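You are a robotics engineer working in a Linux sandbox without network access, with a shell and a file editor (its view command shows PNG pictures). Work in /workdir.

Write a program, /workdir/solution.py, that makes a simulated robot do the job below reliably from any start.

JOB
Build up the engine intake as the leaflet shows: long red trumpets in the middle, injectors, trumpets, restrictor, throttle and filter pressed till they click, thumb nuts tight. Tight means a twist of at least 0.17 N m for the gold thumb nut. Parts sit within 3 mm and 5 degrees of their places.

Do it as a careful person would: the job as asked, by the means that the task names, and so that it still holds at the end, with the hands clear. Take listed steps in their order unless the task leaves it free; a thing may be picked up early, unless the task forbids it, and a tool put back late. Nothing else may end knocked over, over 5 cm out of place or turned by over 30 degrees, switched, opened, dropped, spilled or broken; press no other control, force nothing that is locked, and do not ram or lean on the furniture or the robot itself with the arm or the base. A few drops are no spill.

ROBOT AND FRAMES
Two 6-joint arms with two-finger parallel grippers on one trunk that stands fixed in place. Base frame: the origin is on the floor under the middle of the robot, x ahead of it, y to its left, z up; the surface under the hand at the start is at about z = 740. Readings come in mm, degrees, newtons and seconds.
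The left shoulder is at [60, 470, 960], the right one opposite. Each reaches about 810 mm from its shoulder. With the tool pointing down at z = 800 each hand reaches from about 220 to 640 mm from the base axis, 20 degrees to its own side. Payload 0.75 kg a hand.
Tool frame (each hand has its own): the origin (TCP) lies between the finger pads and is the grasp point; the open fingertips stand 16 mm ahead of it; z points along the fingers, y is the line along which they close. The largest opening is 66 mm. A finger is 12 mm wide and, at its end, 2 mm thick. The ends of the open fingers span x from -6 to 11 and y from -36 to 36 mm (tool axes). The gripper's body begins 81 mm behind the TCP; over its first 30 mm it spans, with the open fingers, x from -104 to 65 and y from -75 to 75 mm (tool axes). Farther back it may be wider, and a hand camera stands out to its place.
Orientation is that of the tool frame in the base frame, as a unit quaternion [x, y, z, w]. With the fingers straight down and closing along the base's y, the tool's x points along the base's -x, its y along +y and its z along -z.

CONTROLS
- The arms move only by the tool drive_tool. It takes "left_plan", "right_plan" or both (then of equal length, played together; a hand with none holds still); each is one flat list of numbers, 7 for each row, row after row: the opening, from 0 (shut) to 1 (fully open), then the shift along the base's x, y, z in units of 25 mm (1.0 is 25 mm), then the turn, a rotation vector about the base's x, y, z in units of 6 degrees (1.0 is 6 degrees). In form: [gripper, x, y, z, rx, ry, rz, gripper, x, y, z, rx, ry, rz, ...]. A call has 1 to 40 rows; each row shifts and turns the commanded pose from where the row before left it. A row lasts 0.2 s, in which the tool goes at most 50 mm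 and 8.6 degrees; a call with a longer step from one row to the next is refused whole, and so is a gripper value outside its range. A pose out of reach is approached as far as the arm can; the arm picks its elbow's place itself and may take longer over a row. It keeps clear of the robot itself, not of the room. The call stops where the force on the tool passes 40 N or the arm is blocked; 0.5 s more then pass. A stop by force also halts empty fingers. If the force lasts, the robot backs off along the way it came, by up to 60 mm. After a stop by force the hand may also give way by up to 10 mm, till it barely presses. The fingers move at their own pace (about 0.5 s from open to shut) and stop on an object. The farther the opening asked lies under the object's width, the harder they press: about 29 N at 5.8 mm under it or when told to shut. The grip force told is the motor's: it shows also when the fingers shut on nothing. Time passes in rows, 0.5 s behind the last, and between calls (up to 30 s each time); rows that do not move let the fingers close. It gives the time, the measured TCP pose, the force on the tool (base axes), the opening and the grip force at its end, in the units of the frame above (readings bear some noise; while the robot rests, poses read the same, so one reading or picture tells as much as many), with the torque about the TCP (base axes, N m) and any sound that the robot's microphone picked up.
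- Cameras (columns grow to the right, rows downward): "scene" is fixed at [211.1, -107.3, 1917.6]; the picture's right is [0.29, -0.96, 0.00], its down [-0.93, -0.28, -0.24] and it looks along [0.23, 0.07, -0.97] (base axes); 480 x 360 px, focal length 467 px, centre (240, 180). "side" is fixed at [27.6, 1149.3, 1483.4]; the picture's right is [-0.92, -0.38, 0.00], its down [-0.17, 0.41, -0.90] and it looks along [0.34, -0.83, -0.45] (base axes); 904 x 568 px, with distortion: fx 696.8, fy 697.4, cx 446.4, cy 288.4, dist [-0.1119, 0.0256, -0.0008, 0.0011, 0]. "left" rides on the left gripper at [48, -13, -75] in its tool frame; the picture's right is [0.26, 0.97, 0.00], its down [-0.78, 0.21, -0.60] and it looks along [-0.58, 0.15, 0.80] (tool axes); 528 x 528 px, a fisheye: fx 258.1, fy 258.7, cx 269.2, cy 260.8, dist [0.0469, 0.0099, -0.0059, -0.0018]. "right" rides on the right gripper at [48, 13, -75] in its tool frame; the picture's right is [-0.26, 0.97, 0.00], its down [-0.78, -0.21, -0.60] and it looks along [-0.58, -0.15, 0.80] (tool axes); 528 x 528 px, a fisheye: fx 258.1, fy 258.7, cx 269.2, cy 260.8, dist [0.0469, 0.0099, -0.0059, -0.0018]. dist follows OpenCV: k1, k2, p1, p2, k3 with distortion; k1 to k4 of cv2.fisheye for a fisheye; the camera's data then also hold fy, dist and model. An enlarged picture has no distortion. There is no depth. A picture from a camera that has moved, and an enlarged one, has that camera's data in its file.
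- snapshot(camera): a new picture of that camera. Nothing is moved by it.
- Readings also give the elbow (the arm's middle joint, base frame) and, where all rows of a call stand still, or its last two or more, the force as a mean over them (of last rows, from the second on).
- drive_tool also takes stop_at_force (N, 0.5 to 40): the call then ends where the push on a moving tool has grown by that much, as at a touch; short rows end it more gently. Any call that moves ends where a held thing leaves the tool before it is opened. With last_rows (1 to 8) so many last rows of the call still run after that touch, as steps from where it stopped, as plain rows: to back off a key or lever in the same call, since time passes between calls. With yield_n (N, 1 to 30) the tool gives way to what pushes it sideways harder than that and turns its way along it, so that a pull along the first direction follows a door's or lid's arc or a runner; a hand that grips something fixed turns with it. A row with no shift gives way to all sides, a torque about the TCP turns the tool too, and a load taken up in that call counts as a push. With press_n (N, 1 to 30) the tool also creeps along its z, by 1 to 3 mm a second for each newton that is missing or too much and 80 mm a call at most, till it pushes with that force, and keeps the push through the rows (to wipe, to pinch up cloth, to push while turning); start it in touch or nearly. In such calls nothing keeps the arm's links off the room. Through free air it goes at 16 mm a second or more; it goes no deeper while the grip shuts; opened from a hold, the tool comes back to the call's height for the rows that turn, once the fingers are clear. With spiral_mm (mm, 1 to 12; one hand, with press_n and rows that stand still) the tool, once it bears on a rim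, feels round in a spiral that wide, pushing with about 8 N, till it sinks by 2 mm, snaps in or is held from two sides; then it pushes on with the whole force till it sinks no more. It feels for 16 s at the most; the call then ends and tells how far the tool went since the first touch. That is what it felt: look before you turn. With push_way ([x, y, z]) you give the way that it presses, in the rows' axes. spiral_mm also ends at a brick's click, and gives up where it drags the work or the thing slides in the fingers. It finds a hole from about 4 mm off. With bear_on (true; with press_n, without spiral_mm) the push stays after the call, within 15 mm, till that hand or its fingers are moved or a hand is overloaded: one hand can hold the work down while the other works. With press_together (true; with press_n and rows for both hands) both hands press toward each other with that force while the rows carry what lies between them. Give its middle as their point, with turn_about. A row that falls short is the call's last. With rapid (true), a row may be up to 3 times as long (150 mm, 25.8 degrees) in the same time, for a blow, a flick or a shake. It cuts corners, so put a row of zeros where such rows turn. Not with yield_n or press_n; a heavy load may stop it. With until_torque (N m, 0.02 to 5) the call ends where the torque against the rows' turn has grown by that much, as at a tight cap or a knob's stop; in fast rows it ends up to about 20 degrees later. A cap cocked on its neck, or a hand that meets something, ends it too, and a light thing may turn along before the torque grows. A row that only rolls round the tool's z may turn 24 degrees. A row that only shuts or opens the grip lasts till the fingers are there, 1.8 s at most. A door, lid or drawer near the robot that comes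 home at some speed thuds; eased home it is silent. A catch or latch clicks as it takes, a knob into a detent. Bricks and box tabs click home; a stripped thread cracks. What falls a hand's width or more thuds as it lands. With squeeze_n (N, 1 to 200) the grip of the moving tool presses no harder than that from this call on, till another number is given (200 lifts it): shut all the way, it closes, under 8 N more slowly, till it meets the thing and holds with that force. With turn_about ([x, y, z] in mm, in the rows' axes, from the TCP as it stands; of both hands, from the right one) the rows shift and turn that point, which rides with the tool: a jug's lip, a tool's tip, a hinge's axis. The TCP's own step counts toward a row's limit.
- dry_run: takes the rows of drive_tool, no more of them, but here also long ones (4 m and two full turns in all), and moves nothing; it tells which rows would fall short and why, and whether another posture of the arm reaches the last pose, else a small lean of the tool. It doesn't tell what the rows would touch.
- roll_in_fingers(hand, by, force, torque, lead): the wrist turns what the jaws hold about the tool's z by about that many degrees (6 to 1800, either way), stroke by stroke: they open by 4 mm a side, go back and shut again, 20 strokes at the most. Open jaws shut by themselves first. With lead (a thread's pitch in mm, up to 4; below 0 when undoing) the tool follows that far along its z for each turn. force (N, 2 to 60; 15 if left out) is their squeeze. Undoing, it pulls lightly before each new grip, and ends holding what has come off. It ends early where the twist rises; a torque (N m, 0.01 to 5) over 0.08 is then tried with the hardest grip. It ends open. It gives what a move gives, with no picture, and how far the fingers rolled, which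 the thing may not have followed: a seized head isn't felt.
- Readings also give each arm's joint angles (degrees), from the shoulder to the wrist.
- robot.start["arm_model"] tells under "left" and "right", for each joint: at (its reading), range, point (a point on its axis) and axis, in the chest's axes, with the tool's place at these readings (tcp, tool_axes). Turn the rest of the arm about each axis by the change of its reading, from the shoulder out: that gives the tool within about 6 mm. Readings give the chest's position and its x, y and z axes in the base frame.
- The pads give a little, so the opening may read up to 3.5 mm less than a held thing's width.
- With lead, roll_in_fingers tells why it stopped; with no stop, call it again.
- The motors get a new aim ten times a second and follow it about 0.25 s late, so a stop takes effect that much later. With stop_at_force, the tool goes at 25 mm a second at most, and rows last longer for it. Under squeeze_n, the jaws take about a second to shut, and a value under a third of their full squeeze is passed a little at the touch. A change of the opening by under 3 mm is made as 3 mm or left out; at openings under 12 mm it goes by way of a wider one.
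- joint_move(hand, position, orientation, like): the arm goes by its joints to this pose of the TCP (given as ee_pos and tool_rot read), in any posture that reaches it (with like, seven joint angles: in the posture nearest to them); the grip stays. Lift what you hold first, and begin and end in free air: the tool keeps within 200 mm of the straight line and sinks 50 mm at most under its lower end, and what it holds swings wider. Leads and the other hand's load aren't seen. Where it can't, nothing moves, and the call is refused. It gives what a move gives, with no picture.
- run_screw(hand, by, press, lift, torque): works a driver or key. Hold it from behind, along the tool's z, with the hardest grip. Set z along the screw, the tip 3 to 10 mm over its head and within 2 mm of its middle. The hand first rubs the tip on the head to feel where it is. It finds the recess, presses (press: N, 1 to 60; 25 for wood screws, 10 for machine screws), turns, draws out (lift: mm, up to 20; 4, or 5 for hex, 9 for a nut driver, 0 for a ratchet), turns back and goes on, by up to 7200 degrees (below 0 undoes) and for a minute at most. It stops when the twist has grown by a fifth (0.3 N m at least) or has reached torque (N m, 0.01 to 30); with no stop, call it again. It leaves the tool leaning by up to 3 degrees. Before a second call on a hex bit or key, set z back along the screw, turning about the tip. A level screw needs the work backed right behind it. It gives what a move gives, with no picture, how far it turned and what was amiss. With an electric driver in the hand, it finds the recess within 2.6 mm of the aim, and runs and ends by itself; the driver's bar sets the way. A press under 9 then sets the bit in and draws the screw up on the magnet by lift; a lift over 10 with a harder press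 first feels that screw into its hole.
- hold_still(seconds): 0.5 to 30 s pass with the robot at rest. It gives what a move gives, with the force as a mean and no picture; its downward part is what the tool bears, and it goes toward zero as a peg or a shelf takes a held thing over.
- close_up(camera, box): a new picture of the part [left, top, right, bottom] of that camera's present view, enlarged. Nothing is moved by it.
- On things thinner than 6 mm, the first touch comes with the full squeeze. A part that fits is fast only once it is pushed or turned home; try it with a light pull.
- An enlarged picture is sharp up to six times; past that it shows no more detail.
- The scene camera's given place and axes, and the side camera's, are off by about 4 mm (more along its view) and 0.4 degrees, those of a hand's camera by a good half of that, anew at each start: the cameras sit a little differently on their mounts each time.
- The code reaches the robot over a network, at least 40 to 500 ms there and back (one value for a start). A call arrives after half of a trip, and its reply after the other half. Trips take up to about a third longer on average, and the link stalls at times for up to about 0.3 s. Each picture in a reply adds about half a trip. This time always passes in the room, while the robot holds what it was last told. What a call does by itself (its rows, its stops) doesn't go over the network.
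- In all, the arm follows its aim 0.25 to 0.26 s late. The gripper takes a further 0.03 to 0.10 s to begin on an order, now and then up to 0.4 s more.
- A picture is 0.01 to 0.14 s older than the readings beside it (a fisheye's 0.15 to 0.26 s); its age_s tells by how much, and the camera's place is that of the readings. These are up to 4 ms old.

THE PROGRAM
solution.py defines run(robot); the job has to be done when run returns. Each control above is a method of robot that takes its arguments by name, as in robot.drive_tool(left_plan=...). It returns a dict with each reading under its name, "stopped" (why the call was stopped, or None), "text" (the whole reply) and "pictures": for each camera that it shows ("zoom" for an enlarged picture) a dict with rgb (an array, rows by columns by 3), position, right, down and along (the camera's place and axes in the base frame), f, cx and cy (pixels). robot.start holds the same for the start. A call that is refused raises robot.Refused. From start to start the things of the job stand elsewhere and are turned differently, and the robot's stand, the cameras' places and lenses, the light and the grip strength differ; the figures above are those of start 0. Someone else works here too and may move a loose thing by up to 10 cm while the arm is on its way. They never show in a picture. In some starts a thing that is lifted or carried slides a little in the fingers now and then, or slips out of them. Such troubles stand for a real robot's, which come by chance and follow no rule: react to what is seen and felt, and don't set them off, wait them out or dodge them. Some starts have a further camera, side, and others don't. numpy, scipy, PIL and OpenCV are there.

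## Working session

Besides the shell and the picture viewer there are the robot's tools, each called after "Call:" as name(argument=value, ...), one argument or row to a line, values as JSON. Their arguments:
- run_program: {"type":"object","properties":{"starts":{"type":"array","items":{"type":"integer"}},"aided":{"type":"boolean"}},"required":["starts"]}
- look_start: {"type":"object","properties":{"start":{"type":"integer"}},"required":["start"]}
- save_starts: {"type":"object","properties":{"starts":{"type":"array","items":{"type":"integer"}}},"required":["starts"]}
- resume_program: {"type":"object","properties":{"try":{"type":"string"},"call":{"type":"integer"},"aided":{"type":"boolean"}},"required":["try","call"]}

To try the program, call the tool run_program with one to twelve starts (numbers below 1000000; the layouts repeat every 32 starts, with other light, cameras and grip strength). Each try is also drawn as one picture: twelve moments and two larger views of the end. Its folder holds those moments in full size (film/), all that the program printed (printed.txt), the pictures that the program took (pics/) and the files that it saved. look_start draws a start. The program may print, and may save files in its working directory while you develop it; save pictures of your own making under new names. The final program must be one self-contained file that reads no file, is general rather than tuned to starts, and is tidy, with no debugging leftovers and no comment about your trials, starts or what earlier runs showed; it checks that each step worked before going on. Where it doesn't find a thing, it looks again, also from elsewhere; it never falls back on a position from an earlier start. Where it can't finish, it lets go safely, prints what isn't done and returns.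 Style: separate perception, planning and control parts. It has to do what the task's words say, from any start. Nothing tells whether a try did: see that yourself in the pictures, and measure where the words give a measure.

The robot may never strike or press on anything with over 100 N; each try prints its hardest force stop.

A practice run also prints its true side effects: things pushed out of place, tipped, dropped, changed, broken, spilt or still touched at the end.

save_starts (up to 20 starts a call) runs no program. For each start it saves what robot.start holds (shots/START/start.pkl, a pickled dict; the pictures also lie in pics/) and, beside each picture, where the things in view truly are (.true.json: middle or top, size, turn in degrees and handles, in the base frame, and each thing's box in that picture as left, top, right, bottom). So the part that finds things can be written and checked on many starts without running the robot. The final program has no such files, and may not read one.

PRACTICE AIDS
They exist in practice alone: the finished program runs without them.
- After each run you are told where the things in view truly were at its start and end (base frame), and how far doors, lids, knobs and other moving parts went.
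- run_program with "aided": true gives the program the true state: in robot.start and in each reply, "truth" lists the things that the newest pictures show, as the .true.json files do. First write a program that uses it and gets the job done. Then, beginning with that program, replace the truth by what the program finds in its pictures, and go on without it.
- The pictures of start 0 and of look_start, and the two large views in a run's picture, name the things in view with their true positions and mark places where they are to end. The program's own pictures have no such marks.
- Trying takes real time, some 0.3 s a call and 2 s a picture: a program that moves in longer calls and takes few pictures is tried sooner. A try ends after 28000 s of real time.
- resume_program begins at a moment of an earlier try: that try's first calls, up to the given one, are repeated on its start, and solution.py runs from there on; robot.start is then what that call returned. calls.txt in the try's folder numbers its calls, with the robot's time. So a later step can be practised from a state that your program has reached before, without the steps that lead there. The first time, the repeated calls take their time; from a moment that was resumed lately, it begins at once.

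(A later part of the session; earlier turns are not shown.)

```bash
cd /workdir; cat src/g_arm.py src/h_bench.py
```

```text
# ======================================================================================
# Control: one arm
# ======================================================================================
ROW_SHIFT, ROW_TURN = 42.0, 7.5 * DEG
FAST_TURN = 1.5 * DEG   # a joint that ends a move with a longer row may coast on
PIXELS_PER_MM = 4.5
DITHER = np.array([0, 0, 0, 0, 0, 1.5]) * DEG
STIFFNESS = np.array([68, 265, 240, 58, 100, 18]) * 1000.0   # N mm per radian


class Calibration:
    """Where an arm's tool and camera truly are at a reading. The numbers are the offsets of the six
    joints, the shift of the shoulder and the twist of the camera on its mount."""

    SIGMA = np.r_[np.full(6, 2.5 * DEG), 8.0, 8.0, 3.0, spread(2.5, 0.3)]
    NOISE = spread(0.35, 0.1)

    def __init__(self, shoulder, mount):
        self.shoulder, self.mount = shoulder, mount
        self.numbers, self.sightings = np.zeros(15), []

    def tool(self, q, numbers=None):
        numbers = self.numbers if numbers is None else numbers
        return shifted(tool_pose(q + numbers[:6]), self.shoulder + numbers[6:9])

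    def camera(self, q, numbers=None):
        numbers = self.numbers if numbers is None else numbers
        return self.tool(q, numbers) @ self.mount @ nudge(numbers[9:])

    def joints(self, T):
        return joint_angles(shifted(T, -self.shoulder - self.numbers[6:9])) - self.numbers[:6]

    def learn(self, q, fit, true_pose):
        """Takes in a fit, made about the tool at the reading q, of a thing whose pose is known."""
        pivot = self.tool(q)
        covariance = np.linalg.inv(fit.info + np.diag(spread(30, 15) ** -2)) + np.diag(self.NOISE ** 2)
        seen = inv(self.camera(q)) @ fit.T @ inv(true_pose) @ pivot
        self.sightings = self.sightings[-39:] + [(q, inv(pivot), seen, np.linalg.inv(np.linalg.cholesky(covariance)))]
        misses = lambda n: np.array([w @ twist_of(back @ self.camera(at, n) @ T) for at, back, T, w in self.sightings])
        for _ in range(2):
            now = misses(self.numbers)
            trust = (1 + (now ** 2).mean(1, keepdims=True) / 6) ** -0.5
            J = np.array([((misses(self.numbers + 1e-3 * s) - now) * trust).ravel() * 1e3 for s in np.diag(self.SIGMA)]).T
            self.numbers = self.numbers - self.SIGMA * np.linalg.solve(
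                J.T @ J + np.eye(15), J.T @ (now * trust).ravel() + self.numbers / self.SIGMA)


def jacobian(q, spot=PINCH):
    """How a spot of the tool moves and the tool turns with each joint."""
    T = tool_pose(q)
    moved = [tool_pose(q + 1e-6 * e) for e in np.eye(6)]
    turn = lambda D: np.array([D[2, 1], D[0, 2], D[1, 0]])
    return np.array([np.r_[apply(M, spot) - apply(T, spot), turn(M[:3, :3] @ T[:3, :3].T)] for M in moved]).T * 1e6


def give(q, down):
    """How far the joints give under a force (N) that presses the pinch down."""
    return -down * jacobian(q)[2] / STIFFNESS


def friction(q, weight):
    """How far the command must lie from the joint angles q for them to stay there with a weight (N) in
    the hand: the middle and the half width of the band in which friction holds them."""
    load, sag = 6.3 * np.sin(q[1] + ELBOW_OFFSET) + 2.4 * np.sin(q[1] + q[2]) + 1.4, give(q, weight)
    middle = -np.array([0, 0.155 * load, 0.37, 0, 0, 0]) * DEG - sag
    return middle, np.array([0.17, 0.1 * load, 0.35, 0.14, 0.15, 0.1]) * DEG + 0.55 * np.abs(sag)


class Arm:
    """Moves one arm along true poses, making up for its offsets and for the friction and the give of
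    its joints. `sense` tells for each joint where in its band of friction it is (-1 to 1). In free air
    the command follows from that and from where the arm has got to; while the hand touches something
    it is kept in `command`."""

    def __init__(self, robot, name):
        self.robot, self.name = robot, name
        self.take(robot.start)
        self.shoulder = np.add(robot.start["chest position"], robot.start["arm_model"][name]["point"][1]).round()
        self.mount = inv(self.read_pose) @ View.of(robot.start["pictures"][name]).T
        self.calibration = Calibration(self.shoulder, self.mount)
        self.sense, self.borne, self.command = np.zeros(6), 0.0, None
        self.aim_opening = FULL_OPENING
        self.load, self.in_tool = None, None
        self.sounds = []

    def take(self, reply):
        read = lambda key: np.array(reply[f"{self.name}_{key}"], float)
        self.read_pose = pose(Rotation.from_quat(read("tool_rot")).as_matrix(), read("ee_pos"))
        self.force, self.moment, self.opening = read("force"), read("moment"), float(read("opening"))
        self.reply, self.stopped = reply, reply.get("stopped") or ""

    @property
    def q(self):
        return joint_angles(shifted(self.read_pose, -self.shoulder))

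    @property
    def tool(self):
        return self.calibration.tool(self.q)

    def holds(self, kind):
        return abs(self.opening - GRIPS[kind].width + 1) < 0.22 * GRIPS[kind].width + 1

    def play(self, rows, **options):
        """Drives the rows; tells whether they all ran."""
        for first in range(0, len(rows), 40):
            plan = [float(number) for row in rows[first:first + 40] for number in row]
            self.take(self.robot.drive_tool(**{f"{self.name}_plan": plan}, **options))
            self.sounds.append(str(self.reply.get("heard")))
            if self.stopped:
                self.command = self.q if "now the measured one" in self.stopped else None
                break
        if self.load and not self.holds(self.load.kind):
            raise Mishap(f"the {self.load.kind.name} has left the fingers")
        return not self.stopped

    def still(self, count=1):
        return [[self.aim_opening / FULL_OPENING, 0, 0, 0, 0, 0, 0]] * count

    def holding_command(self, q):
        middle, band = friction(q, self.borne)
        return q + middle + band * self.sense

    def present_command(self):
        return self.holding_command(self.q) if self.command is None else self.command

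    def send(self, start, commands, touching=False, rest=0, **options):
        """Takes the command through these joint angles, one to a row. The wrist follows small turns only
        along with larger ones, so the hand rolls a little to and fro in rows that hardly turn it."""
        path, rows = [start], []
        for k, q in enumerate(commands):
            turning = np.abs(q - path[-1]).max() > 3 * DEG
            path.append(q if turning else q + DITHER / 2 * (-1) ** (len(commands) - k))
        poses = [tool_pose(q) for q in [*path, commands[-1] + DITHER, commands[-1]]]
        for A, B in zip(poses, poses[1:]):
            shift, turn = B[:3, 3] - A[:3, 3], rotvec(B[:3, :3] @ A[:3, :3].T)
            parts = int(max(length(shift) / 49.5, length(turn) / (8.5 * DEG))) + 1
            rows += [[self.aim_opening / FULL_OPENING, *shift / (25 * parts), *turn / (6 * DEG * parts)]] * parts
        self.command = commands[-1] if touching else None
        return self.play(rows + self.still(rest), **options)

    def go(self, joints, down=0.0, **options):
        """Takes the arm through these joint angles, bearing down with a force (N) on what it touches."""
        start, commands, way = self.present_command(), [], [self.q, *joints]
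        self.borne = GRIPS[self.load.kind].weight if self.load else 0.0
        for last, q in zip(way, joints):
            self.sense = np.clip(self.sense + (q - last) / (0.03 * DEG), -1, 1)
            commands.append(self.holding_command(q) + give(q, down))
        ran = self.send(start, commands, **options)
        if self.command is None:
            band = friction(self.q, self.borne)[1]
            slid = (np.ptp(way, axis=0) > 1.5 * band) & (np.abs(way[-1] - way[-2]) < FAST_TURN)
            self.sense = np.where(slid, self.sense, np.clip(self.sense + (way[-1] - self.q) / band, -1, 1))
        return ran

    def follow(self, poses, opening=None, **options):
        """Goes through poses, one to a row."""
        self.aim_opening = self.aim_opening if opening is None else opening
        return self.go([self.calibration.joints(T) for T in poses], **options)

    def slide(self, goal, step=ROW_SHIFT, **options):
        """Goes straight to a pose."""
        return self.follow(between(self.tool, goal, step), **options)

    def rise(self, height):
        return self.slide(shifted(self.tool, height * UP), 12)

    def swing(self, point, lean, heading, **options):
        """Turns the tool about the upright through a point that it pinches."""
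        start = heading + wrap(heading_of(self.tool) - heading)
        headings = np.linspace(start, heading, int(abs(heading - start) / (8 * DEG)) + 2)[1:]
        return self.follow([hand_pose(point, h, lean) for h in headings], **options)

    def offset(self, goal):
        """Where the foot of the load is, seen from its goal."""
        return (self.tool @ self.in_tool)[:3, 3] - goal[:3, 3]

    def push(self, force, rows=3):
        """Bears down on what the hand touches with a force (N); with none, the arm relaxes."""
        q, start = self.q, self.present_command()
        self.sense, self.borne = np.clip(give(q, force) / (0.5 * DEG), -1, 1), 0.0
        goal = self.holding_command(q) + give(q, force)
        return self.send(start, [start + (goal - start) * k / rows for k in range(1, rows + 1)], touching=True, rest=1)

    def shoulder_turn(self, q, drop):
        """The turn of the shoulder alone that lowers the pinch by `drop`."""
        return np.eye(6)[1] * -drop / jacobian(q + self.calibration.numbers[:6])[2, 1]

    def above(self, T, height):
        """The pose from which a dip by `height` leads to T."""
        q = self.calibration.joints(T)
        return self.calibration.tool(q - self.shoulder_turn(q, height))

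    def dip(self, drop, **options):
        """Lowers the hand by the shoulder alone, which keeps the friction of the other joints out of its way."""
        turn, rows = self.shoulder_turn(self.q, drop), int(abs(drop) / 3) + 1
        return self.go([self.q + turn * k / rows for k in range(1, rows + 1)], **options)

    def settle(self, goal, across, along, spot=PINCH, turn=1.3 * DEG, tries=7):
        """Corrects the pose until a spot of the tool is within `along` of its goal on the way of a dip, and
        within `across` beside that way. The tool may turn by about `turn` for it."""
        for _ in range(tries):
            J, tool = jacobian(self.q + self.calibration.numbers[:6], spot), self.tool
            way = J[:3, 1] / J[2, 1]
            scale = np.diag(1 / np.r_[across, across, along, np.full(3, turn)])
            scale[:2, 2] = -way[:2] / across
            gap = scale @ np.r_[apply(goal, spot) - apply(tool, spot), rotvec(goal[:3, :3] @ tool[:3, :3].T)]
            if max(length(gap[:2]), abs(gap[2]), length(gap[3:]) / 1.5) < 1:
                return True
            self.go([self.q + self.correction(scale @ J, gap)])
        return False

    def correction(self, J, gap):
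        """The cheapest change of the joints that closes a gap. Each of the big joints brings in an error when it
        moves, above all when it turns back, so it is left alone if its part matters little."""
        options = []
        for big in itertools.product((0, 1), repeat=3):
            free = np.r_[big, 1, 1, 1]
            step = np.linalg.solve((J * free).T @ (J * free) + np.eye(6) / (6 * DEG) ** 2, (J * free).T @ gap)
            errors = free * np.array([0.04, 0.06, 0.06, 0, 0, 0]) * DEG * np.where(step * self.sense < 0, 2, 1)
            options.append((((J @ step - gap) ** 2).sum() + ((J * errors) ** 2).sum(), step))
        return min(options, key=lambda option: option[0])[1]

    def set_jaws(self, opening):
        self.aim_opening = opening
        self.play(self.still())

    def heard(self, sound):
        return any(sound in heard for heard in self.sounds)

    def look(self, around=None, radius=np.inf):
        """A picture from the hand, enlarged to a ball about a point if that is small, and the reading it belongs to."""
        whole = View.of(self.robot.start["pictures"][self.name])
        whole.T = self.calibration.camera(self.q)
        distance = 1.0 if around is None else length(around - whole.T[:3, 3])
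        half = max(whole.focal[0] * radius / distance, 44)
        if half > 170:
            view = View.of(self.robot.snapshot(camera=self.name)["pictures"][self.name])
        else:
            middle = np.clip(whole.project(around), half, whole.size - half)
            box = [float(v) for v in np.r_[middle - half, middle + half]]
            view = View.of(self.robot.close_up(camera=self.name, box=box)["pictures"]["zoom"])
            view = view.shrunk(min(1.0, PIXELS_PER_MM * distance / view.focal[0]))
        q = joint_angles(shifted(view.T @ inv(self.mount), -self.shoulder))
        view.T = self.calibration.camera(q)
        return view, q


# ======================================================================================
# Perception: what is where
# ======================================================================================
LOOSE_KINDS = (RAIL, RACK, COVER, SHORT, LONG, RESTRICTOR, NUT, FILTER, THROTTLE, PILLAR)
SEEN = 0.36   # the least support of a fit that counts


def spin_doubt(kind):
    """By how many degrees a thing may be turned about its axis from where it is thought to be."""
    return 5 if kind in (INJECTOR, THROTTLE, NUT) else 1.5 if kind.period else 0


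class Bench:
    """What is known of the things on the table, and the looks that keep it up to date."""

    def __init__(self, robot):
        self.robot = robot
        self.things, self.jig, self.leaflet, self.table = [], None, None, None

    def others(self, *left_out):
        return [thing for thing in self.things if thing not in left_out]

    def loose(self, kind):
        return [thing for thing in self.things if thing.kind is kind and thing.seat is None]

    def occupant(self, seat):
        return next((thing for thing in self.things if thing.seat is seat), None)

    def scene_view(self):
        whole = View.of(self.robot.start["pictures"]["scene"])
        tile = whole.size / 3 + 2
        area = whole.project(np.array([(x, y, TABLE_Z) for x in np.arange(220, 800, 20) for y in np.arange(-540, 541, 20)], float))
        tiles = []
        for corner in itertools.product(*[np.linspace(0, size - side, 3) for size, side in zip(whole.size, tile)]):
            if ((area > corner) & (area < corner + tile)).all(1).any():
                box = [float(v) for v in (*corner, *(corner + tile))]
                tiles.append(View.of(self.robot.close_up(camera="scene", box=box)["pictures"]["zoom"]))
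        return plan_view(tiles)

    def survey(self):
        """Finds the loose things anew, and at first the fixed ones. The arms have to be out of the way."""
        survey = Survey(self.scene_view())
        if self.jig is None:
            self.jig = next(iter(survey.find(JIG, [], 1)), None)
            if self.jig is None:
                raise Mishap("the jig wasn't found")
            self.table, self.leaflet = survey.table_top(), survey.find_leaflet(self.jig)
        self.things = [self.jig, self.leaflet] + [thing for thing in self.things if thing.seat]
        for kind in LOOSE_KINDS:
            missing = kind.count - sum(thing.kind is kind for thing in self.things)
            self.things += survey.find(kind, self.things, missing) if missing else []
        for rack in self.loose(RACK):
            self.things += survey.find_injectors(rack)

    def sight_jig(self, arm, shift, turn_deg):
        """Learns from a look at the jig where the hand truly is."""
        view, q = arm.look()
        tool = arm.calibration.tool(q)
        hiders = [fingers(tool, arm.opening)] + self.others(self.jig)
        fit = EdgeFitter(view, JIG.solids, self.jig.T, spread(shift, turn_deg), pivot=tool, hiders=hiders, step=2.0).run(5)
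        if fit.support > SEEN:
            arm.calibration.learn(q, fit, self.jig.T)

    def inspect(self, arm, thing, sigma, around=None, radius=None):
        """Fits a thing that the hand is above."""
        kind = thing.kind
        view, q = arm.look(apply(thing.T, around or (0, 0, kind.height / 2)), radius or length(kind.high - kind.low) / 2 + 2.5 * sigma[0])
        hiders = [fingers(arm.calibration.tool(q), arm.opening)] + self.others(thing)
        return EdgeFitter(view, kind.solids, thing.T, sigma, hiders=hiders).run()

    def check_load(self, arm):
        """Looks how the load lies in the fingers."""
        kind = arm.load.kind
        for doubt in (1, 3):
            view, q = arm.look(apply(arm.tool @ arm.in_tool, (0, 0, kind.height / 2)), length(kind.high - kind.low) / 2 + 6 * doubt)
            tool = arm.calibration.tool(q)
            hiders = [fingers(tool, arm.opening)] + self.others(arm.load)
            pinch = upright(*apply(tool, PINCH), heading_of(tool))
            fit = EdgeFitter(view, kind.solids, tool @ arm.in_tool, spread((2, 1, 2), (1.5, 3, spin_doubt(kind))) * doubt,
                             pivot=pinch, hiders=hiders).run()
            if fit.support > SEEN:
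                arm.in_tool, arm.load.T = inv(tool) @ fit.T, fit.T
                return
        raise Mishap(f"the {kind.name} doesn't show in the fingers")

    def find_seat(self, arm, seat):
        """Where a seat is, after a look at the part that takes it."""
        goal = self.jig.T @ seat.T
        for host in (thing for thing in self.things if thing.kind is seat.host):
            mouth = (0, 0, host.kind.height)
            fit = self.inspect(arm, host, spread((1.5, 1.5, 1.5), (0.3, 0.3, 0.5 if host.kind.period else 0)), mouth, 45)
            if fit.support > SEEN:
                goal = shifted(goal, apply(fit.T, mouth) - apply(self.jig.T @ host.seat.T, mouth))
        return goal

    def check_seated(self, arm, part):
        """Looks at a part that was set on the jig; returns how far it stands above its seat."""
        goal = self.jig.T @ part.seat.T
        for doubt in (1, 2):
            fit = self.inspect(arm, part, spread((1.2, 1.2, 2), (0.6, 0.6, spin_doubt(part.kind))) * doubt)
            off = inv(goal) @ fit.T
            if fit.support > SEEN and length(off[:2, 3]) < 3.5 and off[2, 3] < part.seat.rest + 3.5 and tilt_of(off) < 4 * DEG:
                part.T = upright(*fit.T[:3, 3], yaw_of(fit.T))
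                return off[2, 3]
        part.seat = None
        raise Mishap(f"the {part.kind.name} isn't in its place")
```

```bash
cd /workdir; cat src/i_job.py
```

```text
# ======================================================================================
# The job
# ======================================================================================
# Where a hand looks at the jig from: x and y (toward its own side) from the jig, height, heading
# against the arm's own, and lean.
SIGHTING_STANCES = ((-130, 110, 215, 0, 15), (-170, 20, 200, 45, 30), (-60, 190, 190, -35, 35), (-150, 60, 185, 10, 38),
                    (-110, 150, 240, -40, 5), (-190, 90, 180, 50, 8), (-70, 60, 200, 0, 28))
PUSHES = (8, 14, 20, 25, 29, 32)   # N
TIGHT_TWIST = 0.38                 # N m as read, with the friction of the joints
AIMS = [np.zeros(3)] * 2 + [rot_z(a * DEG)[:, 0] * 1.2 for a in (0, 144, 288, 72, 216)]


class Job:
    def __init__(self, robot):
        self.arms = [Arm(robot, name) for name in ("left", "right")]
        self.bench = Bench(robot)
        self.done = []

    # ---- moving about

    def travel(self, arm, goal, opening=None):
        balls = hand_balls(max(arm.opening, opening or 0), arm.mount[:3, 3])
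        if arm.load:
            balls = np.vstack([balls, load_balls(arm.load.kind, arm.in_tool)])
        for _ in range(3):
            corners, poses = plan_route(arm, goal, balls, self.bench.others(arm.load)), []
            for A, B in zip([arm.tool] + corners, corners):
                if length(twist_of(inv(A) @ B) / spread(3, 1)) > 1 or B is goal:
                    poses += sweep(arm, A, B, ROW_SHIFT, ROW_TURN) + [B]
            if arm.follow(poses[:-1], opening):
                return
            arm.rise(20)
        raise Mishap(f"the {arm.name} arm was stopped on its way")

    def park(self, *arms):
        for arm in arms:
            side = np.sign(arm.shoulder[1])
            parked = hand_pose(np.array([230, side * 680, 1080.0]), side * 45 * DEG, 10 * DEG)
            if length(arm.tool[:3, 3] - parked[:3, 3]) > 40:
                self.travel(arm, parked)

    def make_room(self, arm):
        self.park(*[other for other in self.arms if other is not arm])

    def calibrate(self, arm):
        self.make_room(arm)
        side = np.sign(arm.shoulder[1])
        for x, y, z, heading, lean in SIGHTING_STANCES:
            point = apply(self.bench.jig.T, (x, side * y, z))
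            T = hand_pose(point, natural_heading(arm, point) + side * heading * DEG, lean * DEG)
            self.travel(arm, from_polar(arm, polar(arm, T)), FULL_OPENING)
            self.bench.sight_jig(arm, *((8, 3) if len(arm.calibration.sightings) < 2 else (4, 1.5)))
        if len(arm.calibration.sightings) < 4:
            raise Mishap(f"the {arm.name} hand doesn't see the jig")

    # ---- taking and setting down

    def pick(self, move):
        arm, thing, kind = move.arm, move.thing, move.thing.kind
        self.make_room(arm)
        grasp = inv(thing.T) @ move.pick
        self.travel(arm, shifted(move.pick, PICK_LIFT * UP), GRIPS[kind].opening)
        fit = self.bench.inspect(arm, thing, spread((4, 4, 2), (0.3, 0.3, spin_doubt(kind))))
        if fit.support < SEEN:
            raise Mishap(f"the {kind.name} is not where it was")
        target = upright(*fit.T[:3, 3], yaw_of(fit.T if kind.period else thing.T)) @ grasp
        thing.T = move.origin = upright(*fit.T[:3, 3], yaw_of(fit.T))
        move.pick = target
        arm.slide(shifted(target, 4 * UP), 15)
        arm.settle(target, 1.0, 1.2)
        arm.set_jaws(0)
        if not arm.holds(kind):
            arm.set_jaws(GRIPS[kind].opening)
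            raise Mishap(f"the fingers missed the {kind.name}")
        arm.load, arm.in_tool, thing.move = thing, inv(arm.tool) @ thing.T, move
        arm.rise(PICK_LIFT + 5)
        self.bench.check_load(arm)

    def carrying_pose(self, arm, goal, heading):
        """The tool's pose that puts the load at a goal; a round load may be turned as the heading has it."""
        period = arm.load.kind.period
        turn = wrap(heading - heading_of(goal @ inv(arm.in_tool)))
        turn = np.round(turn / period) * period if period else turn
        return goal @ upright(0, 0, 0, turn) @ inv(arm.in_tool)

    def lower(self, arm, goal, gap):
        """Lets the load down to a gap above its goal, giving way sideways; tells whether it got there."""
        R = arm.tool[:3, :3]
        while True:
            before = arm.offset(goal)
            point = apply(arm.tool, PINCH) - np.r_[np.clip(before[:2], -0.7, 0.7), min(before[2] - gap + 3, 20)]
            arm.slide(pose(R, point - R @ PINCH), 3, touching=True)
            if not gap + 2 < arm.offset(goal)[2] < before[2] - 2.5:
                return arm.offset(goal)[2] <= gap + 2

    def release(self, arm):
        thing = arm.load
        arm.push(0)
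        arm.load = None
        arm.set_jaws(GRIPS[thing.kind].opening)
        arm.rise(PICK_LIFT)

    def aim(self, arm, goal, heading, depth):
        """Brings the load to just above a goal that takes it `depth` deep, and dips it in; tells whether it went in."""
        start = arm.above(shifted(self.carrying_pose(arm, goal, heading), depth * UP), 5.5)
        arm.slide(start, 5)
        arm.settle(start, 0.6, 2.5, arm.in_tool[:3, 3], (0.45 if arm.load.kind.high[1] > 100 else 1.3) * DEG)
        arm.dip(arm.offset(goal)[2] - depth + 5, touching=True)
        if depth and arm.offset(goal)[2] > depth - 3:
            arm.push(4)
        return not depth or arm.offset(goal)[2] < depth - 3

    def put_down(self, arm, goal, heading):
        thing = arm.load
        depth = RACK.height - RACK_FLOOR_Z if thing.kind is INJECTOR else 0
        self.travel(arm, shifted(self.carrying_pose(arm, goal, heading), (depth + 16) * UP))
        for shift in AIMS:
            self.bench.check_load(arm)
            if self.aim(arm, shifted(goal, shift), heading, depth):
                break
            arm.push(0)
            arm.rise(14)
        self.lower(arm, goal, -1)
        T = arm.tool @ arm.in_tool
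        thing.T = upright(*T[:2, 3], goal[2, 3], yaw_of(T))
        self.release(arm)

    # ---- fitting parts

    def hover(self, move, seat):
        """Holds the load above its seat and looks at both; returns where the seat is seen to be."""
        arm, goal = move.arm, self.bench.jig.T @ seat.T
        high = shifted(self.carrying_pose(arm, goal, heading_of(move.place)), (seat.depth + 16) * UP)
        if length(arm.offset(goal)[:2]) > 10:
            self.travel(arm, high)
        else:
            arm.slide(high, 8)
        self.bench.check_load(arm)
        self.bench.sight_jig(arm, 2, 0.7)
        goal = self.bench.find_seat(arm, seat)
        T = self.carrying_pose(arm, goal, heading_of(move.place))
        if abs(lean_of(T) - lean_of(move.place)) > 4 * DEG and not has_room(arm, T, self.bench.others(arm.load)):
            raise Mishap(f"the {arm.load.kind.name} lies askew in the fingers")
        return goal

    def bed_down(self, arm, goal, seat):
        """Lets a load that has entered its seat down into it; tells whether it rests there."""
        self.lower(arm, goal, seat.rest)
        arm.push(5)
        self.bench.check_load(arm)
        off = inv(goal) @ arm.load.T
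        return off[2, 3] < seat.rest + 3 and length(off[:2, 3]) < 3.5 and tilt_of(off) < 4 * DEG

    def press(self, arm, part, most):
        """Pushes down ever harder till the part clicks, the hand slides or `most` (N) is reached."""
        start = arm.tool[2, 3]
        for force in PUSHES:
            if arm.heard("snap") or force > most or arm.tool[2, 3] < start - 7:
                break
            arm.push(force)
        part.clicked = arm.heard("snap")

    def insert(self, move, seat):
        arm, part = move.arm, move.thing
        for shift in AIMS:
            goal = self.hover(move, seat)
            arm.sounds, part.seat = [], seat
            entered = self.aim(arm, shifted(goal, shift), heading_of(move.place), seat.depth)
            if entered and self.bed_down(arm, goal, seat) or arm.heard("snap"):
                break
            arm.push(0)
            arm.rise(seat.depth + 10 - arm.offset(goal)[2])
            part.seat = None
        else:
            raise Mishap(f"the {part.kind.name} doesn't go in")
        if part.kind in PRESSES:
            self.press(arm, part, PRESSES[part.kind][0])
        part.T = shifted(goal, (0 if part.clicked else seat.rest) * UP)
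        self.release(arm)

    def press_home(self, arm, part):
        """Presses a part that rests in its seat from above till it clicks."""
        _, height, opening, bearing = PRESSES[part.kind]
        T = hand_pose(apply(part.T, (0, 0, height)), heading_of(part.move.place), lean_of(part.move.place), TIP)
        start = arm.above(T, 5.5)
        arm.set_jaws(opening)
        arm.slide(start, 8)
        arm.settle(start, 0.6, 2.5, TIP)
        arm.sounds = []
        arm.dip(apply(arm.tool, TIP)[2] - apply(T, TIP)[2] + (3 if bearing else 0), touching=True)
        if bearing != opening:
            arm.set_jaws(bearing)
        self.press(arm, part, PUSHES[-1])
        arm.push(0)
        if bearing != opening:
            arm.set_jaws(opening)
        arm.rise(PICK_LIFT)
        arm.set_jaws(GRIPS[part.kind].opening)
        if not part.clicked:
            raise Mishap(f"the {part.kind.name} didn't click")

    def stroke(self, arm, nut, lean, first, last):
        """Turns a nut by one stroke, bit by bit; tells whether it held the fingers back."""
        point = apply(nut.T, (0, 0, 10.5))
        T = hand_pose(point, first, lean)
        if arm.tool[2, 3] > T[2, 3] + 8:
            arm.slide(shifted(T, 3 * UP), 8)
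        arm.settle(T, 1.5, 1.2)
        arm.set_jaws(0)
        held_back, start = False, apply(arm.tool, PINCH)
        for heading in np.linspace(first, last, int(np.ceil((first - last) / (31 * DEG))) + 1)[1:]:
            if held_back or not arm.holds(NUT):
                break
            arm.swing(point - 0.3 * UP, lean, heading, down=3, touching=True, until_torque=0.3)
            held_back = arm.holds(NUT) and ("torque grew" in arm.stopped or arm.moment[2] > TIGHT_TWIST
                                            or length((apply(arm.tool, PINCH) - start)[:2]) > 5)
        arm.push(0)
        arm.set_jaws(GRIPS[NUT].opening)
        arm.swing(point + 3 * UP, lean, first)
        return held_back

    def screw_down(self, nut):
        arm, lean, first, last = plan_strokes(self.arms, nut.T, self.bench.others(nut))
        self.make_room(arm)
        self.travel(arm, hand_pose(apply(nut.T, (0, 0, 35)), first, lean), GRIPS[NUT].opening)
        in_a_row = 0
        for _ in range(int(12 * 2 * np.pi / (first - last))):
            rise = self.bench.check_seated(arm, nut)
            in_a_row = in_a_row + 1 if self.stroke(arm, nut, lean, first, last) and rise < 2.5 else 0
            if in_a_row == 3:
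                arm.rise(PICK_LIFT)
                return
        raise Mishap("a nut didn't get tight")

    # ---- the steps

    def bring(self, seat):
        """Takes a part to its seat, by way of the table if no hand can do that in one go."""
        bench = self.bench
        for _ in range(3):
            if not bench.loose(seat.kind):
                raise Mishap(f"no {seat.kind.name} was found")
            move = Planner(self.arms, bench.things, bench.table).next_move(bench.loose(seat.kind), bench.jig.T @ seat.T, seat.depth + 12)
            if move.arm is None:
                break
            self.pick(move)
            if move.goal[2, 3] > TABLE_Z + 5:
                return self.insert(move, seat)
            self.put_down(move.arm, move.goal, heading_of(move.place))
        raise Mishap(f"no hand can bring the {seat.kind.name} to its place")

    def fasten(self, part):
        """Makes sure that a part that was set on the jig is there, and presses or screws it home."""
        arm, above = part.move.arm, shifted(part.move.place, PICK_LIFT * UP)
        if length(arm.tool[:3, 3] - above[:3, 3]) > 25:
            self.make_room(arm)
            self.travel(arm, above, GRIPS[part.kind].opening)
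        self.bench.check_seated(arm, part)
        if part.kind is NUT:
            self.screw_down(part)
        elif part.kind in PRESSES and not part.clicked:
            self.press_home(arm, part)
            self.bench.check_seated(arm, part)

    def install(self, seat):
        if self.bench.occupant(seat) is None:
            self.bring(seat)
        self.fasten(self.bench.occupant(seat))

    def empty_hands(self):
        """Puts back what the hands still hold, and takes them out of the way."""
        for arm in self.arms:
            thing = arm.load
            if thing and thing.seat is None and arm.holds(thing.kind):
                self.put_down(arm, thing.move.origin, heading_of(thing.move.pick))
            elif thing:
                arm.load = None
                if thing.seat:
                    thing.T = shifted(self.bench.jig.T @ thing.seat.T, thing.seat.rest * UP)
                arm.push(0)
                arm.set_jaws(GRIPS[thing.kind].opening)
                arm.rise(PICK_LIFT)
        self.park(*self.arms)

    def look_round(self):
        self.empty_hands()
        self.bench.survey()

    def persist(self, step, *arguments):
        """Does a step; after a mishap it looks round and tries again."""
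        for attempt in range(6):
            try:
                if attempt:
                    self.look_round()
                return step(*arguments)
            except Mishap as mishap:
                reason = str(mishap)
        raise Trouble(reason)

    def in_order(self, seats):
        """The seats of a step, those first that lie farthest from the parts, so that no part is carried past its like."""
        middle = np.mean([thing.T[1, 3] for thing in self.bench.loose(seats[0].kind)] or [0])
        return sorted(seats, key=lambda seat: -abs((self.bench.jig.T @ seat.T)[1, 3] - middle))

    def prepare(self):
        self.persist(self.look_round)
        for arm in self.arms:
            self.persist(self.calibrate, arm)

    def do_step(self, name, seats):
        for seat in self.in_order(seats):
            self.persist(self.install, seat)
        self.done.append(name)


def run(robot):
    job = Job(robot)
    try:
        job.prepare()
        for name, seats in LEAFLET_STEPS:
            job.do_step(name, seats)
    except (Trouble, robot.Refused) as trouble:
        print(f"Stopped, as {trouble}. Not done:", ", ".join(name for name, _ in LEAFLET_STEPS if name not in job.done))
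    try:
        job.empty_hands()
    except (Mishap, robot.Refused) as trouble:
        print(f"The hands are not clear, as {trouble}.")
```

```bash
cd /workdir; cat src/d_vision.py src/e_survey.py
```

```text
# ======================================================================================
# Perception: pictures and the fitting of shapes to their edges
# ======================================================================================
class View:
    """A picture with its lens; T is the camera's pose."""

    def __init__(self, rgb, T, focal, centre, fisheye=None):
        self.rgb, self.T, self.fisheye = rgb, T, fisheye
        self.focal, self.centre = np.array(focal, float), np.array(centre, float)
        self.size = np.array(rgb.shape[1::-1])
        self._slopes, self._fields = None, {}

    @classmethod
    def of(cls, picture):
        """The view of a picture as the robot gives it."""
        axes = Rotation.from_matrix(np.c_[picture["right"], picture["down"], picture["along"]]).as_matrix()
        fisheye = np.array(picture["dist"]) if picture.get("model") == "fisheye" else None
        centre = np.array([picture["cx"], picture["cy"]]) - (0.5 if fisheye is None else 0.0)
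        return cls(picture["rgb"], pose(axes, picture["position"]), (picture["f"], picture.get("fy", picture["f"])), centre, fisheye)

    def shrunk(self, factor):
        size = np.round(self.size * factor).astype(int)
        scale = size / self.size
        return View(cv2.resize(self.rgb, tuple(size), interpolation=cv2.INTER_AREA), self.T, self.focal * scale,
                    (self.centre + 0.5) * scale - 0.5, self.fisheye)

    def matrix(self):
        return np.array([[self.focal[0], 0, self.centre[0]], [0, self.focal[1], self.centre[1]], [0, 0, 1]])

    def pixels(self, P):
        """Where points in the camera's frame show."""
        if self.fisheye is None:
            return P[..., :2] / np.maximum(P[..., 2:], 1e-3) * self.focal + self.centre
        r = length(P[..., :2]) + 1e-9
        angle = np.minimum(np.arctan2(r, P[..., 2]), 1.4)
        bent = angle * np.polyval(np.r_[self.fisheye[::-1], 1], angle ** 2)
        return P[..., :2] * (bent / r)[..., None] * self.focal + self.centre

    def project(self, points):
        return self.pixels(apply(inv(self.T), points))

    def contains(self, uv, margin=5):
        inside = ((uv > margin) & (uv < self.size - 1 - margin)).all(-1)
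        if self.fisheye is not None:
            inside &= length((uv - self.centre) / self.focal) < 1.11
        return inside

    def slopes(self):
        """The gradient of the light along u and along v, and the gain that makes it a contrast."""
        if self._slopes is None:
            light = cv2.GaussianBlur(((self.rgb.astype(np.float32) + 6) / 128) ** 2.2, (0, 0), 0.8)
            level = cv2.GaussianBlur(light.mean(2), (0, 0), 3.0)[..., None]
            grey = light.mean(2, keepdims=True)
            light = grey + 1.4 * (light - grey)
            self._slopes = [cv2.Scharr(light, cv2.CV_32F, 1 - k, k) / 32 for k in (0, 1)] + [58 * level ** -0.7]
        return self._slopes

    def field(self, blur):
        """Edge strength (0 to 1) times exp(2i * the direction of the edge's normal)."""
        if 0 not in self._fields:
            du, dv, gain = self.slopes()
            du, dv = du * gain, dv * gain
            uu, vv, uv = (du * du).mean(2), (dv * dv).mean(2), (du * dv).mean(2)
            self._fields[0] = np.dstack([uu - vv, 2 * uv]) / (uu + vv + EDGE_CONTRAST ** 2)[..., None]
        if blur not in self._fields:
            self._fields[blur] = cv2.GaussianBlur(self._fields[0], (0, 0), blur)
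        return self._fields[blur].view(np.complex64)[..., 0]


EDGE_CONTRAST = 3.0
SIGHT_STEPS = np.r_[0.8, 1.6, np.arange(2.5, 30, 1.6), np.arange(30, 200, 3.0)]


def unhidden(points, eye, bodies):
    """Which points can be seen from the eye."""
    rays = eye - points
    far = length(rays)
    way = points[:, None] + (rays / far[:, None])[:, None] * np.minimum(SIGHT_STEPS, far[:, None] - 5)[..., None]
    seen = np.ones(len(points), bool)
    for body in bodies:
        if seen.any():
            seen[seen] = body.distance(way[seen], 0.0).min(1) > -0.25
    return seen


class Fit:
    """A shape fitted to a picture. T is its pose, support the share of its edges that lie on
    edges of the picture, and info the inverse covariance of T in the frame of the search."""

    def __init__(self, T, support=0.0, count=0, info=np.zeros((6, 6)), twist=np.zeros(6)):
        self.T, self.support, self.count, self.info, self.twist = T, support, count, info, twist


class EdgeFitter:
    """Finds the pose of solids near a guess. The pose may differ from the guess by a twist in
    the frame `pivot`, with the standard deviations `sigma`."""

    def __init__(self, view, solids, guess, sigma, pivot=None, hiders=(), riders=(), step=None, keep=None):
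        self.view, self.solids, self.guess, self.sigma = view, solids, guess, np.maximum(sigma, 1e-6)
        self.pivot = guess if pivot is None else pivot
        self.hiders, self.riders, self.keep = list(hiders), riders, keep
        self.step = step or 3.5 * length(view.T[:3, 3] - guess[:3, 3]) / view.focal[0]

    def pose_at(self, twist):
        return self.pivot @ nudge(twist) @ inv(self.pivot) @ self.guess

    def sample(self, twist):
        """Picks the edge points that show at this twist; tells whether there are enough."""
        T, eye = self.pose_at(twist), self.view.T[:3, 3]
        found = [e for solid in self.solids for e in solid.edges(apply(inv(T), eye), self.step)]
        points, tangents = (np.vstack(part) for part in zip(*found))
        world = apply(T, points)
        shown = self.view.contains(self.view.project(world))
        if self.keep is not None:
            shown &= self.keep(world)
        carried = [Body(body.solids, T @ inv(self.guess) @ body.T) for body in self.riders]
        shown[shown] = unhidden(world[shown], eye, self.hiders + [Body(self.solids, T)] + carried)
        self.points, self.tangents = points[shown], tangents[shown]
        return len(self.points) >= 8

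    def image(self, twist):
        """The pixels of the edge points, their normals, and the pixels' change per sigma."""
        to_camera = inv(self.view.T)
        local = apply(inv(self.pivot) @ self.guess, self.points)
        at = lambda t, P: self.view.pixels(apply(to_camera @ self.pivot @ nudge(t), P))
        uv = at(twist, local)
        along = at(twist, local + 0.1 * self.tangents @ (inv(self.pivot) @ self.guess)[:3, :3].T) - uv
        normals = np.c_[along[:, 1], -along[:, 0]] / (length(along)[:, None] + 1e-9)
        change = np.stack([(at(twist + 1e-3 * s, local) - uv) * 1e3 for s in np.diag(self.sigma)], -1)
        return uv, normals, change

    def candidates(self, twist, reach, blur, count):
        """The best-scoring twists on a grid; reach is in pixels, or None for the whole prior."""
        uv, normals, change = self.image(twist)
        thin = np.linspace(0, len(uv) - 1, min(len(uv), 260)).astype(int)
        uv, normals, change = uv[thin], normals[thin], change[thin]
        across = np.einsum("nk,nkj->nj", normals, change)
        ways = np.linalg.svd(across, full_matrices=False)[2]
        gains = ((across @ ways.T) ** 4).mean(0) ** 0.25
        spans = 2.6 * gains if reach is None else np.minimum(2.6 * gains, reach)
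        while np.prod(2 * np.floor(spans / (1.4 * blur) + 0.4) + 1) > 16000:
            blur = round(blur * 1.25, 1)
        ticks = [np.arange(-n, n + 1) * 1.4 * blur / g for n, g in zip(np.floor(spans / (1.4 * blur) + 0.4), gains + 1e-9)]
        grid = np.stack(np.meshgrid(*ticks), -1).reshape(-1, 6) @ ways
        grid = grid[length(grid + twist / self.sigma) < max(3.4, length(twist / self.sigma) + 0.1)]
        u, v = (np.clip((uv[:, k] + 0.5 + grid @ change[:, k].T).astype(int), 0, self.view.size[k] - 1) for k in (0, 1))
        turn = ((normals[:, 0] - 1j * normals[:, 1]) ** 2).astype(np.complex64)
        score = (self.view.field(blur)[v, u] @ turn).real / len(uv)
        score *= np.exp(-0.012 * ((grid + twist / self.sigma) ** 2).sum(1))
        best = []
        for _ in range(count):
            k = score.argmax()
            if np.isfinite(score[k]):
                best.append(twist + grid[k] * self.sigma)
                score[length((grid - grid[k]) @ ways.T * gains) < 2.5 * blur] = -np.inf
        return best, blur

    def offsets(self, uv, normals, window):
        """For each point the distance along its normal to the likeliest edge, and its weight."""
        t = np.arange(-2.5 * window - 1, 2.5 * window + 1.01, 0.5)
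        where = (uv[:, None] + t[:, None] * normals[:, None]).astype(np.float32)
        du, dv, gain = (cv2.remap(s, where, None, cv2.INTER_CUBIC) for s in self.view.slopes())
        across = length(du * normals[:, None, :1] + dv * normals[:, None, 1:]) / np.sqrt(3)
        along = length(du * normals[:, None, 1:] - dv * normals[:, None, :1]) / np.sqrt(3)
        middle = across[:, 1:-1]
        peak = (middle >= across[:, :-2]) & (middle > across[:, 2:]) & (middle > 1.8 * along[:, 1:-1])
        contrast = np.abs(middle * gain[:, 1:-1])
        strength = peak * contrast ** 2 / (contrast ** 2 + EDGE_CONTRAST ** 2)
        k = (strength * contrast ** 0.3 * np.exp(-0.5 * (t[1:-1] / window) ** 2)).argmax(1)
        rows = np.arange(len(uv))
        a, b, c = (across[rows, k + j] for j in range(3))
        return t[k + 1] + 0.25 * np.clip((a - c) / np.minimum(a - 2 * b + c, -1e-6), -1, 1), strength[rows, k]

    def polish(self, twist, windows):
        for window in windows:
            uv, normals, change = self.image(twist)
            gap, strength = self.offsets(uv, normals, window)
            J = np.einsum("nk,nkj->nj", normals, change)
            now, move = twist / self.sigma, np.zeros(6)
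            for _ in range(3):
                miss = gap - J @ move
                weight = strength / (1 + (miss / (0.6 * window)) ** 2) ** 2
                weight *= min(0.5, 120 / len(uv)) / window ** 2
                info = J.T @ (weight[:, None] * J)
                move = np.linalg.solve(info + np.eye(6), J.T @ (weight * gap) - now)
            twist = twist + move * self.sigma
        support = np.mean(strength * np.exp(-0.5 * (miss / 0.8) ** 2))
        return Fit(self.pose_at(twist), support, len(uv), info / np.outer(self.sigma, self.sigma), twist)

    def run(self, tries=4):
        if not self.sample(np.zeros(6)):
            return Fit(self.guess)
        merit = lambda fit: fit.support * np.exp(-0.012 * length(fit.twist / self.sigma) ** 2)
        starts, first_blur = self.candidates(np.zeros(6), None, 1.5, tries)
        fits = []
        for twist in starts:
            blur = first_blur
            if not self.sample(twist):
                continue
            while blur > 1.5:
                (twist,), blur = self.candidates(twist, 1.3 * blur, max(1.5, round(blur / 2, 1)), 1)
            fits.append(self.polish(twist, (2.0, 1.5, 1.0)))
        if not fits or not self.sample(max(fits, key=merit).twist):
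            return Fit(self.guess)
        best = self.polish(max(fits, key=merit).twist, (1.0,))
        if tries > 1:
            _, ways = np.linalg.eigh(best.info * np.outer(self.sigma, self.sigma))
            across = np.einsum("nk,nkj->nj", *self.image(best.twist)[1:])
            for way in ways.T:
                size = 4.0 / (np.abs(across @ way).max() + 1e-9)
                for step in (-size, size) if size < 2.5 else ():
                    best = max(best, self.polish(best.twist + step * way * self.sigma, (2.0, 1.5, 1.0)), key=merit)
        return self.polish(best.twist, (1.0, 0.8)) if self.sample(best.twist) else Fit(self.guess)


def best_turn(view, thing, hiders):
    """The pose of a thing with a round body, turned about its axis to where its other solids fit best."""
    body, *details = thing.solids
    scores = []
    for turn in np.arange(-180, 180, 4) * DEG:
        fitter = EdgeFitter(view, details, thing.T @ upright(0, 0, 0, turn), np.zeros(6), hiders=[Body([body], thing.T), *hiders], step=1.0)
        if fitter.sample(np.zeros(6)):
            uv, normals, _ = fitter.image(np.zeros(6))
            u, v = np.round(uv).astype(int).T
            scores.append(((view.field(1.5)[v, u] @ (normals[:, 0] - 1j * normals[:, 1]) ** 2).real / np.sqrt(len(uv)), turn))
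    return thing.T @ upright(0, 0, 0, max(scores, default=(0, 0))[1])


# ======================================================================================
# Perception: the table as the scene camera shows it
# ======================================================================================
WORK_AREA = np.array([[200.0, -600.0], [820.0, 600.0]])
LOOKING_DOWN = np.array([[0.0, -1.0, 0.0], [-1.0, 0.0, 0.0], [0.0, 0.0, -1.0]])


def painted(rgb, paint):
    """Which pixels have a hue in the given range and at least the given saturation."""
    hue, saturation, _ = cv2.split(cv2.cvtColor(rgb.astype(np.float32) / 255, cv2.COLOR_RGB2HSV))
    return ((hue - paint[0]) % 360 <= paint[1] - paint[0]) & (saturation >= paint[2])


def plan_view(tiles, mm_per_pixel=0.8):
    """Joins enlarged pictures of one camera into a picture that looks straight down."""
    T = pose(LOOKING_DOWN, tiles[0].T[:3, 3])
    focal = (T[2, 3] - TABLE_Z) / mm_per_pixel
    spanned = apply(inv(T), [(*corner, TABLE_Z + z) for corner in WORK_AREA for z in (0, 80)])
    spanned = spanned[:, :2] / spanned[:, 2:] * focal
    width, height = np.ptp(spanned, axis=0).astype(int) // 2 * 2
    view = View(np.zeros((height, width, 3), np.uint8), T, (focal, focal), -spanned.min(0))
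    for tile in tiles:
        warp = tile.matrix() @ tile.T[:3, :3].T @ LOOKING_DOWN @ np.linalg.inv(view.matrix())
        warped = lambda image, how: cv2.warpPerspective(image, warp, (width, height), flags=how | cv2.WARP_INVERSE_MAP)
        inside = warped(np.pad(np.ones(tile.size[::-1] - 4, np.uint8), 2), cv2.INTER_NEAREST) > 0
        view.rgb[inside] = warped(tile.rgb, cv2.INTER_CUBIC)[inside]
    return view


def bounding_corners(body):
    boxes = [np.array(list(itertools.product(*zip(s.low, s.high)))) for s in body.solids]
    return [apply(body.T, s.corners if isinstance(s, Hull) else box) for s, box in zip(body.solids, boxes)]


class Survey:
    """Finds things that stand on the table in a picture that looks straight down."""

    def __init__(self, view):
        self.view = view
        self.field = view.field(2.0)[::2, ::2]
        self.colours = cv2.GaussianBlur(view.rgb, (0, 0), 0.8)[::2, ::2]
        red, green, blue = cv2.split(cv2.GaussianBlur(view.rgb, (0, 0), 1.2).astype(np.float32) + 1)
        greenness = (2 * green - red - blue) / (red + green + blue)
        self.greenness = greenness / np.median(greenness[green > 1])
        top = cv2.morphologyEx(np.uint8(self.greenness[::2, ::2] > 0.6), cv2.MORPH_OPEN, np.ones((9, 9), np.uint8))
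        outline = max(cv2.findContours(top, cv2.RETR_EXTERNAL, cv2.CHAIN_APPROX_SIMPLE)[0], key=cv2.contourArea)
        self.table = cv2.fillConvexPoly(np.zeros_like(top), cv2.convexHull(outline), 1)

    def on_table(self, cell, height=0.0):
        """The point at a height above the table that shows in a cell."""
        ray = LOOKING_DOWN @ np.r_[(2 * np.array(cell) - self.view.centre) / self.view.focal, 1]
        return self.view.T[:3, 3] + ray * (self.view.T[2, 3] - TABLE_Z - height)

    def table_top(self):
        corners = np.array([self.on_table(cell)[:2] for cell in cv2.convexHull(cv2.findNonZero(self.table))[:, 0]])
        return Slab(corners[ConvexHull(corners).vertices], -1000, 3000)

    def clear_of(self, bodies):
        """Which cells show the table and none of the bodies."""
        clear = self.table.copy()
        for body in bodies:
            for corners in bounding_corners(body):
                cv2.fillConvexPoly(clear, cv2.convexHull((self.view.project(corners) / 2).astype(np.int32)), 0)
        return clear

    def stencil(self, kind, yaw):
        """The edges of the kind's face, as they would show in the field, and the area within them."""
        below = upright(*self.view.T[:2, 3], TABLE_Z, yaw)
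        points, tangents = (np.vstack(a) for a in zip(*[e for s in kind.solids for e in s.edges(1000 * UP, 1.4)]))
        level = np.abs(points[:, 2] - kind.face) < 1
        cells = np.round((self.view.project(apply(below, points[level])) - self.view.centre) / 2).astype(int)
        along = tangents[level] @ below[:3, :3].T @ LOOKING_DOWN
        half = np.abs(cells).max(0)
        edges, area = np.zeros(2 * half[::-1] + 1, np.complex64), np.zeros(2 * half[::-1] + 1, np.float32)
        np.add.at(edges, tuple((cells + half).T[::-1]), (along[:, 1] - 1j * along[:, 0]) ** 2 / len(cells))
        cv2.fillConvexPoly(area, cv2.convexHull((cells + half).astype(np.int32)), 1)
        return edges, area / area.sum()

    def guesses(self, kind, known, most):
        """The poses at which the kind's face fits best."""
        slide = lambda image, stencil: cv2.filter2D(np.float32(image), -1, np.float32(stencil), borderType=cv2.BORDER_CONSTANT)
        yaws = np.arange(-90, 90, 3) * DEG if kind.period == np.pi else np.arange(-8, 9, 2) * DEG if kind is JIG else [0.0]
        colour = None if kind.paint is None else painted(self.colours, kind.paint)
        scores = []
        for yaw in yaws:
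            edges, area = self.stencil(kind, yaw)
            score = slide(self.field.real, edges.real) + slide(self.field.imag, edges.imag)
            scores.append(score if colour is None else score * np.minimum(slide(colour, area) * 3, 1))
        score, turn = np.max(scores, 0) * self.clear_of(known), np.argmax(scores, 0)
        for _ in range(most):
            row, column = np.unravel_index(score.argmax(), score.shape)
            if score[row, column] < 0.08:
                break
            yield upright(*self.on_table((column, row), kind.face)[:2], TABLE_Z, yaws[turn[row, column]])
            cv2.circle(score, (int(column), int(row)), int(kind.high[0]), 0, -1)

    def find(self, kind, known, count):
        """Up to `count` things of a kind that are not among the known ones."""
        sigma = spread((2, 2, 0.5), (0, 0, 1.5 if kind.high[1] > 100 else 0))
        fits = [EdgeFitter(self.view, kind.solids, guess, sigma, hiders=known).run(1)
                for guess in self.guesses(kind, known, count + 3)]
        fits.sort(key=lambda fit: -fit.support)
        found = [Thing(kind, fit.T) for fit in fits[:count] if fit.support > 0.3]
        return [Thing(kind, best_turn(self.view, thing, [])) for thing in found] if kind is THROTTLE else found

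    def paint_share(self, thing, radius, height):
        """How much of a disc about a thing's axis shows in the thing's colour."""
        points = np.vstack([ring_samples(0, 0, height, share * radius, 1.0)[0] for share in (0.5, 0.75, 1.0)])
        u, v = np.clip(self.view.project(apply(thing.T, points)) + 0.5, 0, self.view.size - 1).astype(int).T
        return painted(self.view.rgb[v, u][None], thing.kind.paint).mean()

    def find_injectors(self, rack):
        slots = [Thing(INJECTOR, rack.T @ pose(p=(0, y, RACK_FLOOR_Z))) for y in RACK_SLOTS_Y]
        return [injector for injector in slots if self.paint_share(injector, 8, 32) > 0.1]

    def find_leaflet(self, jig):
        """The leaflet is fitted to the border of the green table top, so that its print doesn't count."""
        grey = np.clip((self.greenness - 0.45) * 400, 0, 120) + 60
        view = View(np.dstack([grey] * 3).astype(np.uint8), self.view.T, self.view.focal, self.view.centre)
        shown = lambda points: (points[:, 0] < WORK_AREA[1, 0] - 10) & (points[:, 2] < TABLE_Z + 150)
        fit = EdgeFitter(view, LEAFLET.solids, jig.T @ pose(p=(150, 0, 0)), spread((35, 35, 0.5), (0, 0, 7)), keep=shown).run(6)
        return Thing(LEAFLET, fit.T)
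```

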